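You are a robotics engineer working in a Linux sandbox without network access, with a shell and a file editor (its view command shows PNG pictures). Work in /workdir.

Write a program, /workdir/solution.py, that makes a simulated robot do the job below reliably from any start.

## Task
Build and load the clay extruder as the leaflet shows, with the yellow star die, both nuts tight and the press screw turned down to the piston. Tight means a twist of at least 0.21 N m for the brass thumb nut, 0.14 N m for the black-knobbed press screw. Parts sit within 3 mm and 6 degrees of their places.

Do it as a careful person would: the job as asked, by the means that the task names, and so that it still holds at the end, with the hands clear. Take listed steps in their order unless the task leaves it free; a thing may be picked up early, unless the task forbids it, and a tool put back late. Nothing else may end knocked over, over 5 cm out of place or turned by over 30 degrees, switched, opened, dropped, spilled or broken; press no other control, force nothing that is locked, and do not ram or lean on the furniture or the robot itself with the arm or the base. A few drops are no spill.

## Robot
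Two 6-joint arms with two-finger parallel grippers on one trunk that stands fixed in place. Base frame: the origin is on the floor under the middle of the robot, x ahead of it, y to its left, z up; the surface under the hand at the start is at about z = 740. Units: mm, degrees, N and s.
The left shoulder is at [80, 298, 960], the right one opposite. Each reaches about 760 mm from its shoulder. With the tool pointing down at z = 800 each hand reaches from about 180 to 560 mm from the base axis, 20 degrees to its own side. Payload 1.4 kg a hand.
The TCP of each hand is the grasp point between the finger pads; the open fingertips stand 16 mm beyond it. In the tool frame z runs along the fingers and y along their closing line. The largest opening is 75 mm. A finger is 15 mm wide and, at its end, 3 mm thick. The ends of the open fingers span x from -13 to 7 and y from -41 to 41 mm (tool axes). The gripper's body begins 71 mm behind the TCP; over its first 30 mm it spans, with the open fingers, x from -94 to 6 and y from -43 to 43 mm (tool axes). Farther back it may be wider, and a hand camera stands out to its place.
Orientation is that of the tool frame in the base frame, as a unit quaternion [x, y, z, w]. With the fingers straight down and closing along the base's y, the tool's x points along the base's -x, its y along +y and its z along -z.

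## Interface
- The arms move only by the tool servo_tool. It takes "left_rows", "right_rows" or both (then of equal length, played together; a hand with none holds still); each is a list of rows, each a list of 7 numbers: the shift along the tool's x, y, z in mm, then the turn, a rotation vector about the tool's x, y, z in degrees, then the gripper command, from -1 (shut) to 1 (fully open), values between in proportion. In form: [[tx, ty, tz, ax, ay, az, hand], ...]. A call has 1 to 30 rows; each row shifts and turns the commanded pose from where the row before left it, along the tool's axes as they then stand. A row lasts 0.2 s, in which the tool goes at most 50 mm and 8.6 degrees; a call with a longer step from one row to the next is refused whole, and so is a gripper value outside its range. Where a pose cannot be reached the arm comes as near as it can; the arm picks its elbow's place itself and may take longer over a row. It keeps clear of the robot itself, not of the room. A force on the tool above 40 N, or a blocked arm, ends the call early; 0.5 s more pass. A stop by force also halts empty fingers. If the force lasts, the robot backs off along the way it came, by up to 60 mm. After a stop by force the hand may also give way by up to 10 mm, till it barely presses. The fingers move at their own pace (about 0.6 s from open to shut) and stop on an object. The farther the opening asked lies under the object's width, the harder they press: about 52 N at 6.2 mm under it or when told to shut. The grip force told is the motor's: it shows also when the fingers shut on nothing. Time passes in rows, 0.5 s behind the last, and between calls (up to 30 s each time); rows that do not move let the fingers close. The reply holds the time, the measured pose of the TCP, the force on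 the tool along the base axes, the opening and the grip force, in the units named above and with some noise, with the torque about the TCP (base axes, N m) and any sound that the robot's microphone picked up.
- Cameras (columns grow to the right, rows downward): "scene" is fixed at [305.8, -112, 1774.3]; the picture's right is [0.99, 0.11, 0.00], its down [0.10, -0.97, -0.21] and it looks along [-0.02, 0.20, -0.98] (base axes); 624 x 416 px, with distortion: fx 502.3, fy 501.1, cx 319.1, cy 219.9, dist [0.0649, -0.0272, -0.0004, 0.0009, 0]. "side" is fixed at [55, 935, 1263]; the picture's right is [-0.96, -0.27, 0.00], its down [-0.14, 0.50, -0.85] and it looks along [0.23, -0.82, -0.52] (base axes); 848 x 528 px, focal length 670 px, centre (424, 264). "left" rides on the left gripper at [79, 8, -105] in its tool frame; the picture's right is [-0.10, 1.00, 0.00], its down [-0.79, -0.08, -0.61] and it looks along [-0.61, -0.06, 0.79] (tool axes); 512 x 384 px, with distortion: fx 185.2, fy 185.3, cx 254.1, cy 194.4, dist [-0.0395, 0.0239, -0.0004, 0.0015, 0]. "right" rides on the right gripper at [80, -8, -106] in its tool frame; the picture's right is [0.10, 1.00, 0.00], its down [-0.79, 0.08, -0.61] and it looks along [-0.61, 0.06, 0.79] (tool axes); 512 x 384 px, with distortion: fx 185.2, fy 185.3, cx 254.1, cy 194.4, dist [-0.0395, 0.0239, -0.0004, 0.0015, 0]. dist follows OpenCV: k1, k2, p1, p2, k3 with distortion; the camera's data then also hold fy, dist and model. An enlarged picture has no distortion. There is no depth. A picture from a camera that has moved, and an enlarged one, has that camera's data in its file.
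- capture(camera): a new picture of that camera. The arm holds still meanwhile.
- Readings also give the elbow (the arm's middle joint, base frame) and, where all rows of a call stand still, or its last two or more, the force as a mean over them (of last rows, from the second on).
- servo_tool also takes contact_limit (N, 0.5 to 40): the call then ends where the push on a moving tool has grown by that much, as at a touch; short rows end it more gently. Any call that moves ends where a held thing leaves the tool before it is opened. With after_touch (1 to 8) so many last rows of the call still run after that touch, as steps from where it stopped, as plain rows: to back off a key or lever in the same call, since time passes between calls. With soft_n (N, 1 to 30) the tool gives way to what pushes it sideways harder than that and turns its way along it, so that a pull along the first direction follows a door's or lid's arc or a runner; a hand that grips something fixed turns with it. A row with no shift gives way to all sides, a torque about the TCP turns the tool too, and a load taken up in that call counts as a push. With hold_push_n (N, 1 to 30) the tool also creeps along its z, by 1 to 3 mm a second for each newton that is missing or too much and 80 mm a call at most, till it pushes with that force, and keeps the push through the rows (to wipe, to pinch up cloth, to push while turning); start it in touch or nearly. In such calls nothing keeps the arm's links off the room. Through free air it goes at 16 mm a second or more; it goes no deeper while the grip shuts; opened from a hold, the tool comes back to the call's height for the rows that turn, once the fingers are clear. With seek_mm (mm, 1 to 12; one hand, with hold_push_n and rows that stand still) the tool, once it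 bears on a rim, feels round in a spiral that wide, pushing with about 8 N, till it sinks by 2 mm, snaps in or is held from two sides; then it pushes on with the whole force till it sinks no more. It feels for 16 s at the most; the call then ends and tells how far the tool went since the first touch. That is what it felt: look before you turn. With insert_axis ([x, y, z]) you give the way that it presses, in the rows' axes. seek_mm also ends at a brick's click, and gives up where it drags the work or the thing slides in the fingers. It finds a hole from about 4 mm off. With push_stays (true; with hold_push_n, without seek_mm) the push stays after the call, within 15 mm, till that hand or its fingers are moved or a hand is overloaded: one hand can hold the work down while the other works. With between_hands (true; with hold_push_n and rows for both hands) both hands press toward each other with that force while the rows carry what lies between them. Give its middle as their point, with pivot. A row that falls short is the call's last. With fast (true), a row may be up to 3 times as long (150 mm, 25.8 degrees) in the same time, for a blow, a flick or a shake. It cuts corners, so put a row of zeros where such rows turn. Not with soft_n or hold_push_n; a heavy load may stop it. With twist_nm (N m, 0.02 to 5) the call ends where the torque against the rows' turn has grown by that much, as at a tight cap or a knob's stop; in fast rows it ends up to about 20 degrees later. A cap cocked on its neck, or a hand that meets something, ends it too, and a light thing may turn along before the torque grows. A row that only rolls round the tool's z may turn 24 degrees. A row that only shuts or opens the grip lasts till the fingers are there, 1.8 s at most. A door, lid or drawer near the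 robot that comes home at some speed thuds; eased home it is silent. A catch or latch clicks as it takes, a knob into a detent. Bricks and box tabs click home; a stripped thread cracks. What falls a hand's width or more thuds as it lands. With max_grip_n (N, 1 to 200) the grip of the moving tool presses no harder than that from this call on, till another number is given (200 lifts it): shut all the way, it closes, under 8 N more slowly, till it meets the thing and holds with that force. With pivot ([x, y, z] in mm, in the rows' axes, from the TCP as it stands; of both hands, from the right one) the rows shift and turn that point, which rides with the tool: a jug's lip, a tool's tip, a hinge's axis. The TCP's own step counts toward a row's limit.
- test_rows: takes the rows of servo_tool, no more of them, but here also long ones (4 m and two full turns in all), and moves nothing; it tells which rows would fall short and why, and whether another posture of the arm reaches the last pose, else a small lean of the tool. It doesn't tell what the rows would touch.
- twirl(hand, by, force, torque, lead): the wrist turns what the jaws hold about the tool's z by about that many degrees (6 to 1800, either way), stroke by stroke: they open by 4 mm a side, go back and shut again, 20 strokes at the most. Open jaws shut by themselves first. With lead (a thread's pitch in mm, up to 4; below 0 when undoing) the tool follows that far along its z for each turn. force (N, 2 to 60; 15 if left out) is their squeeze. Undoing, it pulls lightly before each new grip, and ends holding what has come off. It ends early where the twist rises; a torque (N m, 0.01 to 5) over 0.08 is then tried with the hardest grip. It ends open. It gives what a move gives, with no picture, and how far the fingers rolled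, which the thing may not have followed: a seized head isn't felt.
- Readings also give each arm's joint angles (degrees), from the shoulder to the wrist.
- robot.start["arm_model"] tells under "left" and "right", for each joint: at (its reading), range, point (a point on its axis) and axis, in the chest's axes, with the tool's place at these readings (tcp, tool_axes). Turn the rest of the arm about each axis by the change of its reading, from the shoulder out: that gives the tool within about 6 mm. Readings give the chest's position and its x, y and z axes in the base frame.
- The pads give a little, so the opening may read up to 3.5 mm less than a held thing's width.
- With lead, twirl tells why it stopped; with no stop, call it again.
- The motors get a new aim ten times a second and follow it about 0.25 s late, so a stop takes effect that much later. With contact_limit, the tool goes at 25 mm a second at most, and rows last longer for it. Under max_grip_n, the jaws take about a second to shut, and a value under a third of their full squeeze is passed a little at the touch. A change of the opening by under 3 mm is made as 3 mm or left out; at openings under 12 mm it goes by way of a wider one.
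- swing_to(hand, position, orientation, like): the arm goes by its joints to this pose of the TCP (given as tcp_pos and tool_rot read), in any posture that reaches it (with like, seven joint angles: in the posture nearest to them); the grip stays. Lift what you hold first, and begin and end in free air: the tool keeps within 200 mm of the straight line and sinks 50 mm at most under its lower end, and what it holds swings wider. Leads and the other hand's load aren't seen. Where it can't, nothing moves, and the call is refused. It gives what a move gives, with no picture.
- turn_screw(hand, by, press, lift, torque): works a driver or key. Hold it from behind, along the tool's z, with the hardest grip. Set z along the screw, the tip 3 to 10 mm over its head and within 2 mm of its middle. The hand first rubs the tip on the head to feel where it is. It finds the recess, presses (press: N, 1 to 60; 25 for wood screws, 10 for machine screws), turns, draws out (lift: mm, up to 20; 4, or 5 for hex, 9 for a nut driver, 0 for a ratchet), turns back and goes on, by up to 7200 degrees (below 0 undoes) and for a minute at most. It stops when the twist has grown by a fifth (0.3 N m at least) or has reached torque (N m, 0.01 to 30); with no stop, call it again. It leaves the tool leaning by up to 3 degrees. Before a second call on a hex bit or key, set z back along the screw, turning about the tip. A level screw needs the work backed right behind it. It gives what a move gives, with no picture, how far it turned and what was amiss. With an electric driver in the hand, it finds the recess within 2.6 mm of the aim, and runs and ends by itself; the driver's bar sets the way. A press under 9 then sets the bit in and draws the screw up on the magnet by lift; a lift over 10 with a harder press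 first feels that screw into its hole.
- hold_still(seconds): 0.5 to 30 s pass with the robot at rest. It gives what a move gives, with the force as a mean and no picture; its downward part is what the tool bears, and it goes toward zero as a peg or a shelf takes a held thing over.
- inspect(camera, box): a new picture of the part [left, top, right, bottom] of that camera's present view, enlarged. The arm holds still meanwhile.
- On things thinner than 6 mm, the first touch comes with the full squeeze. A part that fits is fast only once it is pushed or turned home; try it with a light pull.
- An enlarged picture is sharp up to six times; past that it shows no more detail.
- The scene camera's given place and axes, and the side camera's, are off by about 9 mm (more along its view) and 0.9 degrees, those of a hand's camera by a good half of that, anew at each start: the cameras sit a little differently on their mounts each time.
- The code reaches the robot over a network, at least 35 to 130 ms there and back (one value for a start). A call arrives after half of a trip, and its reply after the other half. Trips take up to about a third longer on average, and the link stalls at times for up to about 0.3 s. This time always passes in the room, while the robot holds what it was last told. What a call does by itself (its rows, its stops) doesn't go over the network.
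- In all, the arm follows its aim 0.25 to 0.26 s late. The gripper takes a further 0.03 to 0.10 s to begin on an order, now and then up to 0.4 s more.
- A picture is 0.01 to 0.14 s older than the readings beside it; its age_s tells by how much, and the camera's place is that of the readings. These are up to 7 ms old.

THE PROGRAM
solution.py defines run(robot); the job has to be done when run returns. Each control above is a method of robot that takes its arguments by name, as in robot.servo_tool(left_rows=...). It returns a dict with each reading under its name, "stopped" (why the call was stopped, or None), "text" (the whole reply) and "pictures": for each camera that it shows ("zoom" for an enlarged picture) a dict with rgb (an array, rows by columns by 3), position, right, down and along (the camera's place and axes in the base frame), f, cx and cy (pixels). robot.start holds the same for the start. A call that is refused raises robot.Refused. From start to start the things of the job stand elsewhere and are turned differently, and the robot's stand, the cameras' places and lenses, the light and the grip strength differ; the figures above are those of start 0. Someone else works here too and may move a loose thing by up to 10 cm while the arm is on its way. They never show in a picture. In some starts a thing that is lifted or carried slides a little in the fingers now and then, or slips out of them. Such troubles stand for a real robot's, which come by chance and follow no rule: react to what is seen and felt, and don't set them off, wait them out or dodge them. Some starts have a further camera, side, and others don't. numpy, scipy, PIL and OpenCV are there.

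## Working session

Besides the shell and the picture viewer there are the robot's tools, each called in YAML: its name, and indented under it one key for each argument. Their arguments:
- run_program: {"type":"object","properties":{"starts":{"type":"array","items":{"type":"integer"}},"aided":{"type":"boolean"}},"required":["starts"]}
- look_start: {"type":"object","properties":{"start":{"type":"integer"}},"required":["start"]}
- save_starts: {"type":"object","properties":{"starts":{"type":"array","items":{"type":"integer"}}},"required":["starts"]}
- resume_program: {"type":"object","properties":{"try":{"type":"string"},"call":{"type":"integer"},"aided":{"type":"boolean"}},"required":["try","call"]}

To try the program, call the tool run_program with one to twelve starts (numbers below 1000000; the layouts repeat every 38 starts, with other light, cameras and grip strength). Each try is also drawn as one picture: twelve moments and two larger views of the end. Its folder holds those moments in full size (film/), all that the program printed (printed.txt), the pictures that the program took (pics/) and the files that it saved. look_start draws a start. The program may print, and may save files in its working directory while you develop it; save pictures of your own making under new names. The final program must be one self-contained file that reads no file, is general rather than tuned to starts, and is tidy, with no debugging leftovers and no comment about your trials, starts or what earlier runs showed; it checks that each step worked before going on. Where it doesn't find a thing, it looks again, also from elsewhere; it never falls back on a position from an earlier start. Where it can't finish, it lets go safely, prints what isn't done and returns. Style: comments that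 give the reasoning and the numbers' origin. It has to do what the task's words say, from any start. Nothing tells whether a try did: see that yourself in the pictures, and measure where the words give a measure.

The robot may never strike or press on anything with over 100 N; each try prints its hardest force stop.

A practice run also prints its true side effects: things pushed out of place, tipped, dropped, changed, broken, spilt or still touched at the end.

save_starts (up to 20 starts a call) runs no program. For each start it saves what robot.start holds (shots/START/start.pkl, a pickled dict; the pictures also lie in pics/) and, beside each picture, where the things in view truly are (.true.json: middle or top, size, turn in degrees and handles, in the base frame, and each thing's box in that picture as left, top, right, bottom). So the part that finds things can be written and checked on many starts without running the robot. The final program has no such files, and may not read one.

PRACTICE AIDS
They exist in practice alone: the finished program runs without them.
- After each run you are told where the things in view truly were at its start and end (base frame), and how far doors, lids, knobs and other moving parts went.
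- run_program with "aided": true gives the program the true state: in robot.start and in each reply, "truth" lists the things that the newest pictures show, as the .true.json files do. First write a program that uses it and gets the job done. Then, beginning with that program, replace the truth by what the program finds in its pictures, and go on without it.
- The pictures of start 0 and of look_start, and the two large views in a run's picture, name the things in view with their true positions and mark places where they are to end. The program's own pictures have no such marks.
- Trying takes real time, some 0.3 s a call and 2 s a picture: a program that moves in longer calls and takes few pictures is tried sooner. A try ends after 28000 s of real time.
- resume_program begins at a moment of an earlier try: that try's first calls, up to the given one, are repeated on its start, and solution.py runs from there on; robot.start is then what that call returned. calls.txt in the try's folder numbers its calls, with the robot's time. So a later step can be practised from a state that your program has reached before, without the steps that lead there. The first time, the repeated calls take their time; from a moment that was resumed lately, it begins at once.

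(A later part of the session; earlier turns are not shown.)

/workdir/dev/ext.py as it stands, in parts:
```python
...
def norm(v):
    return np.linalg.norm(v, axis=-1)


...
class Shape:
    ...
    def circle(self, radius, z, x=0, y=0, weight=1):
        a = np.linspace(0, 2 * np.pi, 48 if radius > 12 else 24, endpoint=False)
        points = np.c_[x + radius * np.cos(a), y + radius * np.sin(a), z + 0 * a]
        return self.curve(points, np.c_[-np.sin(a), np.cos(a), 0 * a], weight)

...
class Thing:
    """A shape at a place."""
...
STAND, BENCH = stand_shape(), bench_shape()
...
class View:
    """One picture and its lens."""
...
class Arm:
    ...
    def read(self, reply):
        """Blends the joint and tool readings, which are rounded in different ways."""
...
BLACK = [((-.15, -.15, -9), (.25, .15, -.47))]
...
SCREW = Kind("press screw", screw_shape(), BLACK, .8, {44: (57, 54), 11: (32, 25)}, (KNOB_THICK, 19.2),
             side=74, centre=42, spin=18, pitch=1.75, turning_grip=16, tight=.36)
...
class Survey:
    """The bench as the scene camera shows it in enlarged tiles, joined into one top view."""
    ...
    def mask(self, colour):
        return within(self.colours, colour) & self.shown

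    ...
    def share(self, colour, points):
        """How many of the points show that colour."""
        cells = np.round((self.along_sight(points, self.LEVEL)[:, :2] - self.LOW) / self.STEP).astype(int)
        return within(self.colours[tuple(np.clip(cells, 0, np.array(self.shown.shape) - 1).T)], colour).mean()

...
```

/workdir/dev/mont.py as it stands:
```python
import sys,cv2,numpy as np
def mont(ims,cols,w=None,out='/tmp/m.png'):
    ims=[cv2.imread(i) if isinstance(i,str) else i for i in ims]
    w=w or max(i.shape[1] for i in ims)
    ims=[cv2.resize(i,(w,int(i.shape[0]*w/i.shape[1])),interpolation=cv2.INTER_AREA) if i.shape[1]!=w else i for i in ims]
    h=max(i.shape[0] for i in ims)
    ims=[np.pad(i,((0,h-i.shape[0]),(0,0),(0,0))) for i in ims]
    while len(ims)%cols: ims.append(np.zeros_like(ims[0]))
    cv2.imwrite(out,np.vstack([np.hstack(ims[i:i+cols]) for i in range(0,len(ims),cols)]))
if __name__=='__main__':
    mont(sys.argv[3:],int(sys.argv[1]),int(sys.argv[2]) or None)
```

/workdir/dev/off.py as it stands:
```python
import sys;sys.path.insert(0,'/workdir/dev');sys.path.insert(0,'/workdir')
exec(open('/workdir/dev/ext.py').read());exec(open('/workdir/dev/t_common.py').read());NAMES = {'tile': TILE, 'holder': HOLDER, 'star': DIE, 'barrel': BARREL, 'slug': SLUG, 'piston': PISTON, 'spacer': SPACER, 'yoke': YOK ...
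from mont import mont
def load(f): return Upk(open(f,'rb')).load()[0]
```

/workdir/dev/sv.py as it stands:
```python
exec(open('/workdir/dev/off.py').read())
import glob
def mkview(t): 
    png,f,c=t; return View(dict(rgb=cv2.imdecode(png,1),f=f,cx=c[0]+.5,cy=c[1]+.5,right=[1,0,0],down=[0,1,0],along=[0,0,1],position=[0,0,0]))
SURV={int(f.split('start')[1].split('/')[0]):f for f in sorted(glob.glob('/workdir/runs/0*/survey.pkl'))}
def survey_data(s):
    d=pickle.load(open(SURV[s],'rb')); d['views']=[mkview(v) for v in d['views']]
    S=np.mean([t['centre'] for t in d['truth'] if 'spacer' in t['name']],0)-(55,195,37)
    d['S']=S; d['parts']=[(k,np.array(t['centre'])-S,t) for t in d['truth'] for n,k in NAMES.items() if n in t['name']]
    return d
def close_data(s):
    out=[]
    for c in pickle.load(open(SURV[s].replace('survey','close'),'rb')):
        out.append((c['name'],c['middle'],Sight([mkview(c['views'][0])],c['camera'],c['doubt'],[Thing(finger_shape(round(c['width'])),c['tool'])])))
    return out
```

View /tmp/m.png

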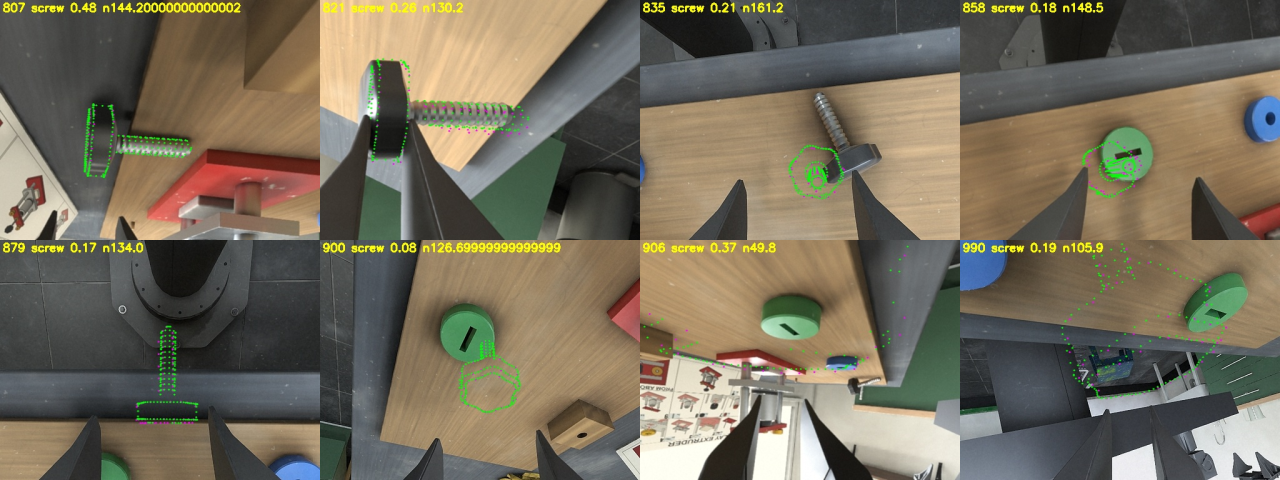

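```bash
cd /workdir && cat dev/tsv2.py; ls runs/047_start25/sv_*| tr '\n' ' '; cat > /tmp/t1.py <<'E'
exec(open("/workdir/dev/off.py").read())
def lsv(f):
    d=pickle.load(open(f,'rb'))
    vs=[View(dict(rgb=cv2.imdecode(p,1),f=f,cx=c[0]+.5,cy=c[1]+.5,right=[1,0,0],down=[0,1,0],along=[0,0,1],position=[0,0,0])) for p,f,c in d['views']]
    return Survey(vs,d['camera'],Thing(STAND,d['stand']))
sv=lsv('/workdir/runs/047_start25/sv_847.pkl')
im=np.clip(sv.image,0,255).astype(np.uint8)[...,::-1].copy()
m=sv.mask(BLACK); im2=im.copy(); im2[m]=(0,0,255)
for s in sv.spots: cv2.circle(im2,tuple(((s[:2]-sv.LOW)/sv.STEP)[::-1].round().astype(int).tolist()),6,(0,255,0),1)
cv2.imwrite('/tmp/m.png',np.vstack([im[:260],im2[:260]]))
p=np.array([-155,204,8.])
for s in sv.spots:
    if norm(s-p)<70: print(s,sv.share(BLACK,s+SCREW.disc))
c=((p[:2]-sv.LOW)/sv.STEP).astype(int)
print(sv.colours[c[0]-8:c[0]+24:3,c[1]-16:c[1]+16:3,2].round(1))
print(sv.colours[c[0]-8:c[0]+24:3,c[1]-16:c[1]+16:3,0].round(2))
E
python3 /tmp/t1.py
```

```text
"""tsv2.py run/sv_N.pkl ...: redo a first survey offline, picture to /tmp/sv.png"""
exec(open('/workdir/dev/sv.py').read())
_fp=Survey.find_part; SC={}
def fp(self,*a):
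    f=_fp(self,*a)
    if f: SC[f.pose.tobytes()]=f.score
    if V: print('   ',a[0].name,len(a[2]),len(a[3]),f and (round(f.score,2),round(f.count),apply(f.pose,a[0].head).round(),round(lean(f.pose))))
    return f
Survey.find_part=fp; V='-v' in sys.argv
for f in [a for a in sys.argv[1:] if a!='-v']:
    d=pickle.load(open(f,'rb')); stand=Thing(STAND,d['stand']); S=Survey([mkview(v) for v in d['views']],d['camera'],stand)
    cl=S.find_clutter(); spots=list(S.spots)
    for c in cl+[Thing(Shape(BLOCK))]: S.claim(c)
    S.claim(stand,20)
    found=S.find_parts([st.kind for st in STEPS],[stand,Thing(Shape(BLOCK))])
    print(f.split('runs/')[-1],len(found),' '.join(f"{p.kind.name.split()[-1]}:{SC[p.place.tobytes()]:.2f}" for p in found),flush=True)
    im=np.clip(S.image[...,::-1],0,255).astype(np.uint8).copy(); eye=d['camera'][:3,3]; im=cv2.resize(im,None,fx=2,fy=2)
    def px(P): P=eye+(P-eye)*((eye[2]-8)/(eye[2]-P[:,2]))[:,None]; return (2*(P[:,:2]-S.LOW)/S.STEP)[:,::-1].round().astype(int)
    for p in found: cv2.putText(im,p.kind.name.split()[-1],tuple(px(p.middle[None])[0]+(10,-20)),0,.5,(0,255,0),1)
    for u in px(np.array(spots).reshape(-1,3)): cv2.circle(im,tuple(u),2,(255,0,255),-1)
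    cv2.imwrite('/tmp/sv.png',im)
runs/047_start25/sv_1004.pkl runs/047_start25/sv_1011.pkl runs/047_start25/sv_1036.pkl runs/047_start25/sv_1054.pkl runs/047_start25/sv_1061.pkl runs/047_start25/sv_15.pkl runs/047_start25/sv_164.pkl runs/047_start25/sv_805.pkl runs/047_start25/sv_847.pkl runs/047_start25/sv_854.pkl runs/047_start25/sv_870.pkl runs/047_start25/sv_877.pkl runs/047_start25/sv_891.pkl runs/047_start25/sv_898.pkl runs/047_start25/sv_929.pkl runs/047_start25/sv_954.pkl runs/047_start25/sv_973.pkl runs/047_start25/sv_980.pkl [[-0.1 -0.2 -0.3 -0.5  0.1 -0.5 -0.4 -0.3 -0.2 -0.1 -0. ]
 [-0.1 -0.2 -0.3 -0.5 -0.3 -0.1 -0.2 -0.4 -0.2 -0.1 -0.1]
 [-0.1 -0.1 -0.2 -0.4 -0.3 -0.1 -0.1 -0.4 -0.3 -0.2 -0.1]
 [-0.1 -0.1 -0.2 -0.3 -0.6 -0.3  0.1 -0.4 -0.3 -0.2 -0.1]
 [-0.1 -0.1 -0.2 -0.3 -0.5 -0.5 -0.3 -0.6 -0.5 -0.4 -0.8]
 [-0.  -0.1 -0.2 -0.3 -0.5 -0.8 -0.7 -0.6 -0.5 -0.5 -0.6]
 [ 0.  -0.  -0.1 -0.2 -0.4 -0.8 -0.6 -0.6 -0.6 -0.5 -0.5]
 [ 0.   0.  -0.  -0.2 -0.8 -0.8 -0.4 -0.5 -0.5  0.2 -0.1]
 [ 0.   0.  -0.1 -0.9 -0.9 -0.8 -0.  -0.  -0.2 -0.3 -0.3]
 [ 0.1  0.1  0.  -0.9 -0.9 -0.6 -0.4 -0.4 -0.4 -0.4 -0.3]
 [ 0.1  0.1 -0.  -0.2 -0.4 -0.4 -0.4 -0.4 -0.4 -0.3 -0.3]]
[[ 0.19  0.19  0.2   0.19  0.03  0.    0.19  0.2   0.19  0.18  0.18]
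 [ 0.19  0.2   0.2   0.2   0.15  0.02  0.08  0.19  0.19  0.19  0.18]
 [ 0.19  0.19  0.21  0.21  0.2   0.03  0.02  0.2   0.19  0.19  0.19]
 [ 0.17  0.2   0.2   0.22  0.23  0.07  0.03  0.18  0.21  0.2   0.19]
 [ 0.17  0.19  0.2   0.21  0.21  0.2   0.03  0.1   0.19  0.13  0.04]
 [ 0.18  0.18  0.19  0.2   0.23  0.22  0.05 -0.01 -0.   -0.01 -0.02]
 [ 0.17  0.18  0.18  0.2   0.22  0.01 -0.02 -0.   -0.    0.   -0.  ]
 [ 0.18  0.18  0.19  0.19  0.06  0.01  0.01 -0.01 -0.02 -0.01 -0.03]
 [ 0.18  0.17  0.18  0.05  0.02  0.04 -0.01 -0.02 -0.02 -0.01  0.01]
 [ 0.18  0.19  0.19  0.05 -0.01 -0.   -0.02 -0.    0.    0.02  0.02]
 [ 0.18  0.17  0.17  0.14 -0.   -0.02 -0.01  0.03  0.05  0.06  0.08]]
```

View /tmp/m.png

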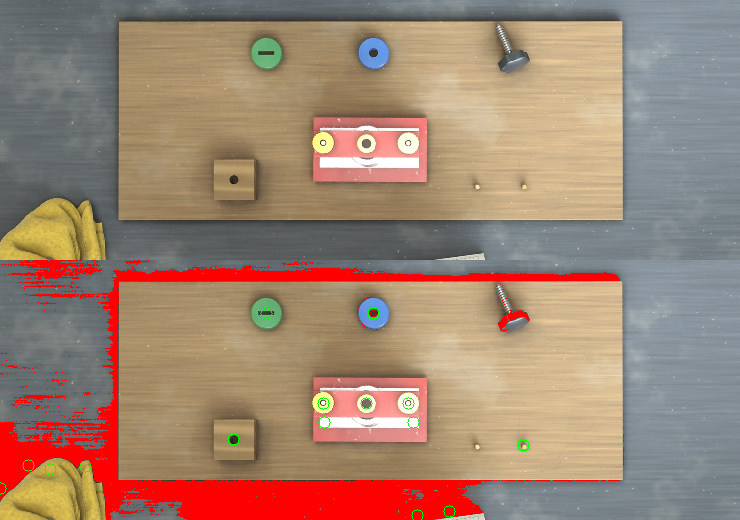

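```bash
cd /workdir && wc -l src/*.py
```

```text
    27 src/00_head.py
    84 src/10_poses.py
   258 src/20_shapes.py
   201 src/30_vision.py
   338 src/40_arm.py
    66 src/45_hand.py
   354 src/50_parts.py
   145 src/60_plan.py
   188 src/70_scene.py
   910 src/80_job.py
    13 src/90_run.py
  2584 total
```

```bash
cd /workdir && cat src/00_head.py src/40_arm.py
```

```text
"""Builds and loads the clay extruder in the leaflet's order.

The scene camera finds the parts roughly. Each hand camera is calibrated on the
stand and its board, and then measures each part before it is gripped, in the
fingers and at its seat, by fitting the part's edges to enlarged pictures.

Lengths are in mm, angles in degrees. Poses are 4 x 4 matrices in the stand's
frame unless said otherwise: its origin lies on the board under the middle of
the stand, z points up and y along the line of the two rods.
"""
from collections import namedtuple
from contextlib import suppress
from functools import cached_property, lru_cache
from itertools import product

import cv2
import numpy as np
from scipy.spatial.transform import Rotation


class Setback(Exception):
    """A step did not go as planned; the job looks again and tries anew."""


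class Stuck(Setback):
    """The hand or its load does not come free."""


# ------------------------------------------------------------------- the arms

# The links' lengths and the joints' ranges are those of robot.start["arm_model"].
SHOULDERS = {"left": shift(60, 300, 960), "right": shift(60, -300, 960)}
UPPER, FORE, WRIST, HAND = 264, (245, 0, 60), 74, (-44, 0, -166.3)
LOWEST = np.array([-140, -88, -66, -178, -88, -118.])
HIGHEST = np.array([140, 118, 85, -2, 88, 118.])
STRAIGHT = -76.2        # the elbow's angle with the arm at full stretch
DOWN = Ry(180)
PADS = (0, 0, 10)       # the middle of the finger pads, in the tool's frame


def links(q):
    """The frames of the six joints and of the tool, from the shoulder's frame."""
    frames = [Rz(q[0])]
    for step in (shift(20) @ Ry(q[1]), shift(z=UPPER) @ Ry(q[2]), shift(*FORE) @ Ry(q[3]),
                 shift(z=-WRIST) @ Rx(q[4]), Rz(q[5]), shift(*HAND) @ DOWN):
        frames.append(frames[-1] @ step)
    return np.array(frames)


def joint_axes(frames):
    return frames[np.arange(6), :3, [2, 1, 1, 1, 0, 2]]


def jacobian_at(frames, T):
    """The twist of T, in its own axes, for a degree of each joint."""
    axes = joint_axes(frames)
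    sweep = np.radians(np.cross(axes, T[:3, 3] - frames[:6, :3, 3]))
    return np.c_[sweep @ T[:3, :3], axes @ T[:3, :3]].T


def joints_for(T):
    """The joint angles for a tool pose or a stack of them; not a number beyond reach."""
    axes = T[..., :3, :3] @ DOWN[:3, :3]
    wrist = T[..., :3, 3] - axes @ HAND
    swing = np.arctan2(wrist[..., 1], wrist[..., 0])
    c, s = np.cos(swing)[..., None], np.sin(swing)[..., None]
    out, side = c * axes[..., 0, :] + s * axes[..., 1, :], c * axes[..., 1, :] - s * axes[..., 0, :]
    pitch = np.arctan2(out[..., 2], axes[..., 2, 2])
    x = norm(wrist[..., :2]) - 20 + WRIST * np.sin(pitch)
    z = wrist[..., 2] + WRIST * np.cos(pitch)
    fore = norm(FORE)
    cosine = (x * x + z * z - UPPER ** 2 - fore ** 2) / (2 * UPPER * fore)
    bend = np.arccos(np.where(abs(cosine) < 1, cosine, np.nan))
    shoulder = np.arctan2(x, z) - np.arctan2(fore * np.sin(bend), UPPER + fore * cosine)
    elbow = bend - np.arctan2(FORE[0], FORE[2])
    return np.degrees(np.stack([swing, shoulder, elbow, pitch - shoulder - elbow,
                                -np.arcsin(np.clip(side[..., 2], -1, 1)),
                                np.arctan2(side[..., 0], side[..., 1])], -1))


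def room(q):
    """How far the joints are from the nearest end of their ranges; negative beyond reach."""
    return np.nan_to_num(np.minimum(q - LOWEST, HIGHEST - q).min(-1), nan=-99)


def weight_torques(frames):
    """The torques (N m) of the links' weight, from rough masses (kg) of an arm of this size."""
    at, axes = frames[:, :3, 3], joint_axes(frames)
    masses = np.array([1.3, 1, .45, .4, .35, .6])
    places = np.array([(at[1] + at[2]) / 2, (at[2] + at[3]) / 2, at[3], at[4],
                       *apply(frames[6], [(-44, 0, -130), (-35, 0, -75)])])
    borne = np.array([2, 3, 3, 4, 5, 6]) > np.arange(6)[:, None]
    moments = (borne * masses) @ places - (borne @ masses)[:, None] * at[:6]
    return (np.cross(moments, [0, 0, -9.81e-3]) * axes).sum(1)


class Calibration:
    """Where an arm truly is for given readings.

    Five groups of six numbers explain the difference to about 0.3 mm: the joints'
    zero errors, their sag per N m of weight, their flex per degree that they trail
    the command, and twists of the shoulder and of the camera on its mount.
    """
    USUAL = np.r_[np.zeros(6), 0, .04, 0, .3, .7, 0, .35, .06, .04, .06, .22, .15, np.zeros(12)]
    SIGMA = np.r_[np.full(6, 2.5), .01, .03, .03, .25, .4, .1, .12, .05, .05, .08, .1, .1,
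                  15, 15, 15, 1.2, 1.2, 1.2, 6, 6, 8, .6, .6, .6]
    REST = spread(.35, .08)     # what the model leaves unexplained at the camera

    def __init__(self, shoulder, mount):
        self.given_shoulder, self.given_mount = shoulder, mount
        self.values, self.cov = self.USUAL.copy(), np.diag(self.SIGMA ** 2)
        self.records = []
        self.update()

    def update(self):
        self.zero, self.sag, self.flex, at_shoulder, at_mount = self.values.reshape(5, 6)
        self.shoulder = self.given_shoulder @ twist(at_shoulder)
        self.mount = self.given_mount @ twist(at_mount)

    def error(self, q, trail):
        return self.zero + self.sag * weight_torques(links(q)) + self.flex * trail

    def frames(self, q, trail):
        return self.shoulder @ links(q + self.error(q, trail))

    def camera(self, q, trail):
        """The camera's pose, and its twist for a unit of each value."""
        frames = self.frames(q, trail)
        camera = frames[6] @ self.mount
        joints = jacobian_at(frames, camera)
        return camera, np.hstack([joints, joints * weight_torques(links(q)), joints * trail,
                                  adjoint(inv(camera) @ self.shoulder), np.eye(6)])

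    def learn(self, q, trail, camera, information):
        """Adds a measured camera pose and solves again, distrusting those that disagree."""
        information = information @ np.linalg.inv(np.eye(6) + self.REST @ information)
        self.records.append((q, trail, camera, information))
        for attempt in range(3):
            total = np.diag(self.SIGMA ** -2.)
            pull = total @ (self.USUAL - self.values)
            for q, trail, camera, information in self.records:
                model, slopes = self.camera(q, trail)
                miss = untwist(inv(model) @ camera)
                weight = 1 / (1 + (miss @ information @ miss) / 30) if attempt else 1
                total += weight * slopes.T @ information @ slopes
                pull += weight * slopes.T @ information @ miss
            self.cov = np.linalg.inv(total)
            self.values = self.values + self.cov @ pull
            self.update()


class Arm:
    """One arm, steered by its joint readings so that the true tool gets where it should."""

    # How far (degrees) friction leaves each joint behind its command, as measured in free air.
    FRICTION = np.array([.2, .65, .45, .5, .45, .45])
    STIFFNESS = np.array([80, 80, 80, 10, 10, 10])      # N m a radian, measured under a known weight

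    def __init__(self, robot, name):
        self.robot, self.name = robot, name
        self.read(robot.start)
        self.command, self.opening, self.held = self.q.copy(), 75., None
        read_tool = SHOULDERS[name] @ links(self.q)[6]
        mount = inv(read_tool) @ camera_place(robot.start["pictures"][name])
        self.model = Calibration(SHOULDERS[name], mount)
        self.lag = np.array([-self.FRICTION, self.FRICTION])    # after a move down, and up
        self.failures = []      # tool poses at which something went wrong

    def read(self, reply):
        """Blends the joint and tool readings, which are rounded in different ways."""
        self.reply = {key[len(self.name) + 1:]: v for key, v in reply.items() if key.startswith(self.name)}
        j, side = self.reply["joint angles"], 1 if self.name == "left" else -1
        q = np.array([-side * j[0], j[1], j[3] - 90, j[4] - 90, side * (j[5] - 90), side * j[6]])
        frames = SHOULDERS[self.name] @ links(q)
        tool = pose(Rotation.from_quat(self.reply["tool_rot"]).as_matrix(), self.reply["tcp_pos"])
        noise = np.repeat([.1, .06], 3)
        slopes = jacobian_at(frames, frames[6]) / noise[:, None]
        miss = untwist(inv(frames[6]) @ tool) / noise
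        self.q = q + np.linalg.solve(slopes.T @ slopes + np.eye(6) / .04 ** 2, slopes.T @ miss)

    @property
    def width(self):
        return self.reply["grip_width"]

    def grips(self, width):
        """Whether the shut fingers hold something that wide. The pads give by up to
        3.5 mm, and a fingertip may bear on the hub of a nut or knob."""
        return -3.5 < self.width - width < 5

    @property
    def trail(self):
        return self.q - self.command

    @property
    def tool(self):
        return self.model.frames(self.q, self.trail)[6]

    def rough_joints(self, T):
        return joints_for(inv(self.model.shoulder) @ T) - self.model.zero

    def joints(self, T):
        """The readings at which the true tool is at T."""
        q = self.rough_joints(T)
        if room(q) < -3:
            raise Setback("a pose is out of reach")
        return q + self.model.zero - self.model.error(q, self.trail)

    def strain(self, q):
        """A cost for postures near the joints' ends, with a bent wrist or a stretched elbow.

        Pictures show that a nearly stretched elbow is straighter than it reads, by about the
        wrist's zero error over the sine of its bend. Under 13 degrees the arm sways and falls short.
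        """
        bend = q[..., 2] - STRAIGHT
        bend = bend - max(self.model.zero[3], 0) / np.sin(np.radians(bend))
        cost = (np.maximum(15 - room(q), 0) / 6) ** 2 + (q[..., 4] / 45) ** 2 + (q[..., 5] / 120) ** 2
        return np.where((room(q) > 4) & (bend > 13), cost + (np.maximum(46 - bend, 0) / 17) ** 2, np.inf)

    def send(self, commands, **options):
        """Plays one row for each set of joint commands."""
        grip = float(np.clip(self.opening / 37.5 - 1, -1, 1))
        for first in range(0, len(commands), 30):
            batch = commands[first:first + 30]
            tools = [links(q)[6] for q in (self.command, *batch)]
            rows = [[*map(float, untwist(inv(a) @ b)), grip] for a, b in zip(tools, tools[1:])]
            try:
                reply = self.robot.servo_tool(**{self.name + "_rows": rows}, **options)
            except self.robot.Refused as refusal:
                raise Setback(f"a move was refused: {refusal}") from None
            self.read(reply)
            self.command = np.array(batch[-1])
            if reply["stopped"]:
                self.command, self.lag = self.q.copy(), self.lag - self.lag.mean(0)
                if "left the tool" in reply["stopped"]:
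                    self.held = None
                raise Setback(f"the {self.name} arm was stopped: {reply['stopped']}")

    def bend(self, q, force, at):
        """How far the command must lead for a force at a point given in the tool's frame."""
        frames = self.model.shoulder @ links(q)
        slopes = jacobian_at(frames, pose(at=apply(frames[6], at)))[:3]
        return np.degrees(np.degrees(slopes.T @ force) / 1000 / self.STIFFNESS)

    def lead(self, q, step):
        """The command that ends a step of the joints at q, against friction and the load.

        Every move comes with a tremor of some tenths of a degree. A joint that is to
        stay is commanded to the middle of its friction band, where that can't shift it.
        """
        share = np.clip(step / .3, -1, 1) * np.where(abs(step) > 1, 1, .85)
        command = q + self.lag.mean(0) + share * (self.lag[1] - self.lag[0]) / 2
        if self.held:
            command += self.bend(q, (0, 0, self.held.kind.weight), self.held.middle)
        return command

    def follow(self, waypoints, pace=35, push=0, **options):
        """Goes through the waypoints (readings) at a pace in mm a row, eased in and out."""
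        steps = np.diff([self.q, *waypoints], axis=0)
        path = [self.command] + [self.lead(q, step) + self.bend(q, (0, 0, -push), PADS)
                                 for q, step in zip(waypoints, steps)]
        fine = np.vstack([np.linspace(a, b, int(abs(b - a).max() / 2) + 1, endpoint=False)
                          for a, b in zip(path, path[1:])] + [path[-1]])
        tools = [links(q)[6] for q in fine]
        moves = np.array([untwist(inv(a) @ b) for a, b in zip(tools, tools[1:])])
        effort = np.maximum(norm(moves[:, :3]) / pace, norm(moves[:, 3:]) / np.clip(pace / 2, 3, 7))
        done = np.r_[0, np.cumsum(effort + 1e-9)]
        n = int(np.ceil(done[-1] + min(2, 2 * done[-1])))
        speed = np.minimum(np.minimum(np.arange(n), np.arange(n)[::-1]) + 1, 3)
        at = np.cumsum(speed) / speed.sum() * done[-1]
        commands = list(np.transpose([np.interp(at, done, column) for column in fine.T]))
        # The robot takes itself for blocked if a call ends with the tool 30 mm from its command.
        # With a load, the lead against friction is therefore taken back once the arm has arrived.
        if self.held and norm((links(path[-1]) - links(waypoints[-1]))[6, :3, 3]) > 20:
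            commands += [path[-1], path[-1], self.lead(waypoints[-1], np.zeros(6))]
        self.send(commands, **options)

    def go(self, goal, pace=35):
        """One move through free air, from which the joints' present friction is learnt."""
        step = goal - self.q
        self.follow([goal], pace)
        short, far = np.clip(goal - self.q, -1, 1), abs(step) > 1
        self.lag += short * np.where(far, np.where([step < 0, step > 0], .55, .15), .25)
        band = np.clip((self.lag[1] - self.lag[0]) / 2, .4 * self.FRICTION, 2 * self.FRICTION)
        self.lag = np.clip(self.lag.mean(0), -2, 2) + [-band, band]
        say('   BLOCKED goal', goal, 'q', self.q, 'command', self.command, 'lag', self.lag.ravel()) if norm((links(goal) - links(self.q))[6, :3, 3]) > 16 else 0
        if norm((links(goal) - links(self.q))[6, :3, 3]) > 16:
            raise Setback(f"something is in the {self.name} hand's way")

    def axes_at(self, T):
        """Level axes at T, with x along the arm's reach, in which direction it is least exact."""
        way = (T - self.model.shoulder)[:2, 3]
        return shift(*T[:3, 3]) @ Rz(np.degrees(np.arctan2(way[1], way[0])))

    def settle(self, T, within, point=np.eye(4), tries=6):
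        """Corrects until the point (a pose in the tool's frame) is where T puts it: within
        so much along the reach, across it and in height, and turned by less than a degree."""
        scale = 1 / np.r_[within, 1.5, 1.5, 1]
        for attempt in range(tries + 1):
            here = self.axes_at(self.tool @ point)
            miss = untwist(inv(here) @ T @ inv(self.tool) @ here) * scale
            if norm(miss) < 1 or attempt == tries:
                break
            goal = self.joints(T)
            if norm(miss / scale) < 6:
                slopes = jacobian_at(self.model.frames(self.q, self.trail), here)
                goal = self.q + fewest_steps(slopes * scale[:, None], miss)
            self.go(goal, pace=12)
        say('    settled', attempt, miss / scale)
        return norm(miss) < 1

    def bear(self, T, force, at, rows=3):
        """Moves in touch with something: to T, pushing with the force at a point of the tool's frame."""
        goal = self.joints(T)
        command = self.lead(goal, goal - self.q) + self.bend(goal, force, at)
        self.send(np.linspace(self.command, command, rows + 1)[1:])

    def twist_on(self, point, step):
        """The clockwise torque (N m) that the hand puts on an upright axis through the point.

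        The joints are springs, so their lag tells it more finely than the force reading.
        """
        slopes = jacobian_at(self.model.frames(self.q, self.trail), pose(at=point))
        slopes[:3] = np.degrees(slopes[:3]) / 1000
        lag = np.radians(self.lead(self.q, step) - self.command)
        compliance = slopes.T / self.STIFFNESS[:, None] / np.radians(.3)
        prior = np.diag(np.array([3, 3, 3, .08, .08, 2]) ** -2.)
        return np.linalg.solve(compliance.T @ compliance + prior, compliance.T @ lag / np.radians(.3))

    def relax(self):
        """Takes away what push is left, so that the hand stays put when it lets go."""
        self.send(np.linspace(self.command, self.q + self.lag.mean(0), 3)[1:])

    def grip(self, opening, **options):
        self.opening = opening
        self.send([self.command], **options)

    def look(self, hiders, *regions):
        """Pictures of the regions, each some points or None for the whole view, once the arm is at rest."""
        for _ in range(4):
            camera, slopes = self.model.camera(self.q, self.trail)
            views = [zoom(self.robot, self.name, r if r is None else apply(inv(camera), r)) for r in regions]
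            last_read = SHOULDERS[self.name] @ links(self.q)[6] @ self.model.given_mount
            say('    drift', untwist(inv(last_read) @ views[-1].place)) if norm(untwist(inv(last_read) @ views[-1].place)[:3]) > .5 else 0
            if norm((views[-1].place - last_read)[:3, 3]) < 1:
                break
            self.read(self.robot.hold_still(seconds=.5))
        doubt = 3 * (slopes @ self.model.cov @ slopes.T + self.model.REST)
        return Sight(views, camera, doubt, [*hiders, Thing(finger_shape(round(self.width)), self.tool)])


def fewest_steps(slopes, miss):
    """Joint steps that remove most of a miss. Each joint that moves stops a little
    off (the sigmas below, in degrees), so only those worth that risk take part."""
    risk = norm(slopes.T * np.array([.08, .2, .25, .2, .12, .15])[:, None]) ** 2
    best, least = np.zeros(6), np.inf
    for subset in range(1, 64):
        used = np.array([subset >> j & 1 for j in range(6)], bool)
        A = slopes[:, used]
        step = np.linalg.solve(A.T @ A + np.diag(risk[used]), A.T @ miss)
        cost = norm(miss - A @ step) ** 2 + risk[used] @ (1 + step ** 2)
        if cost < least and abs(step).min() > .06:
            best, least = np.zeros(6), cost
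            best[used] = step
    return best
```

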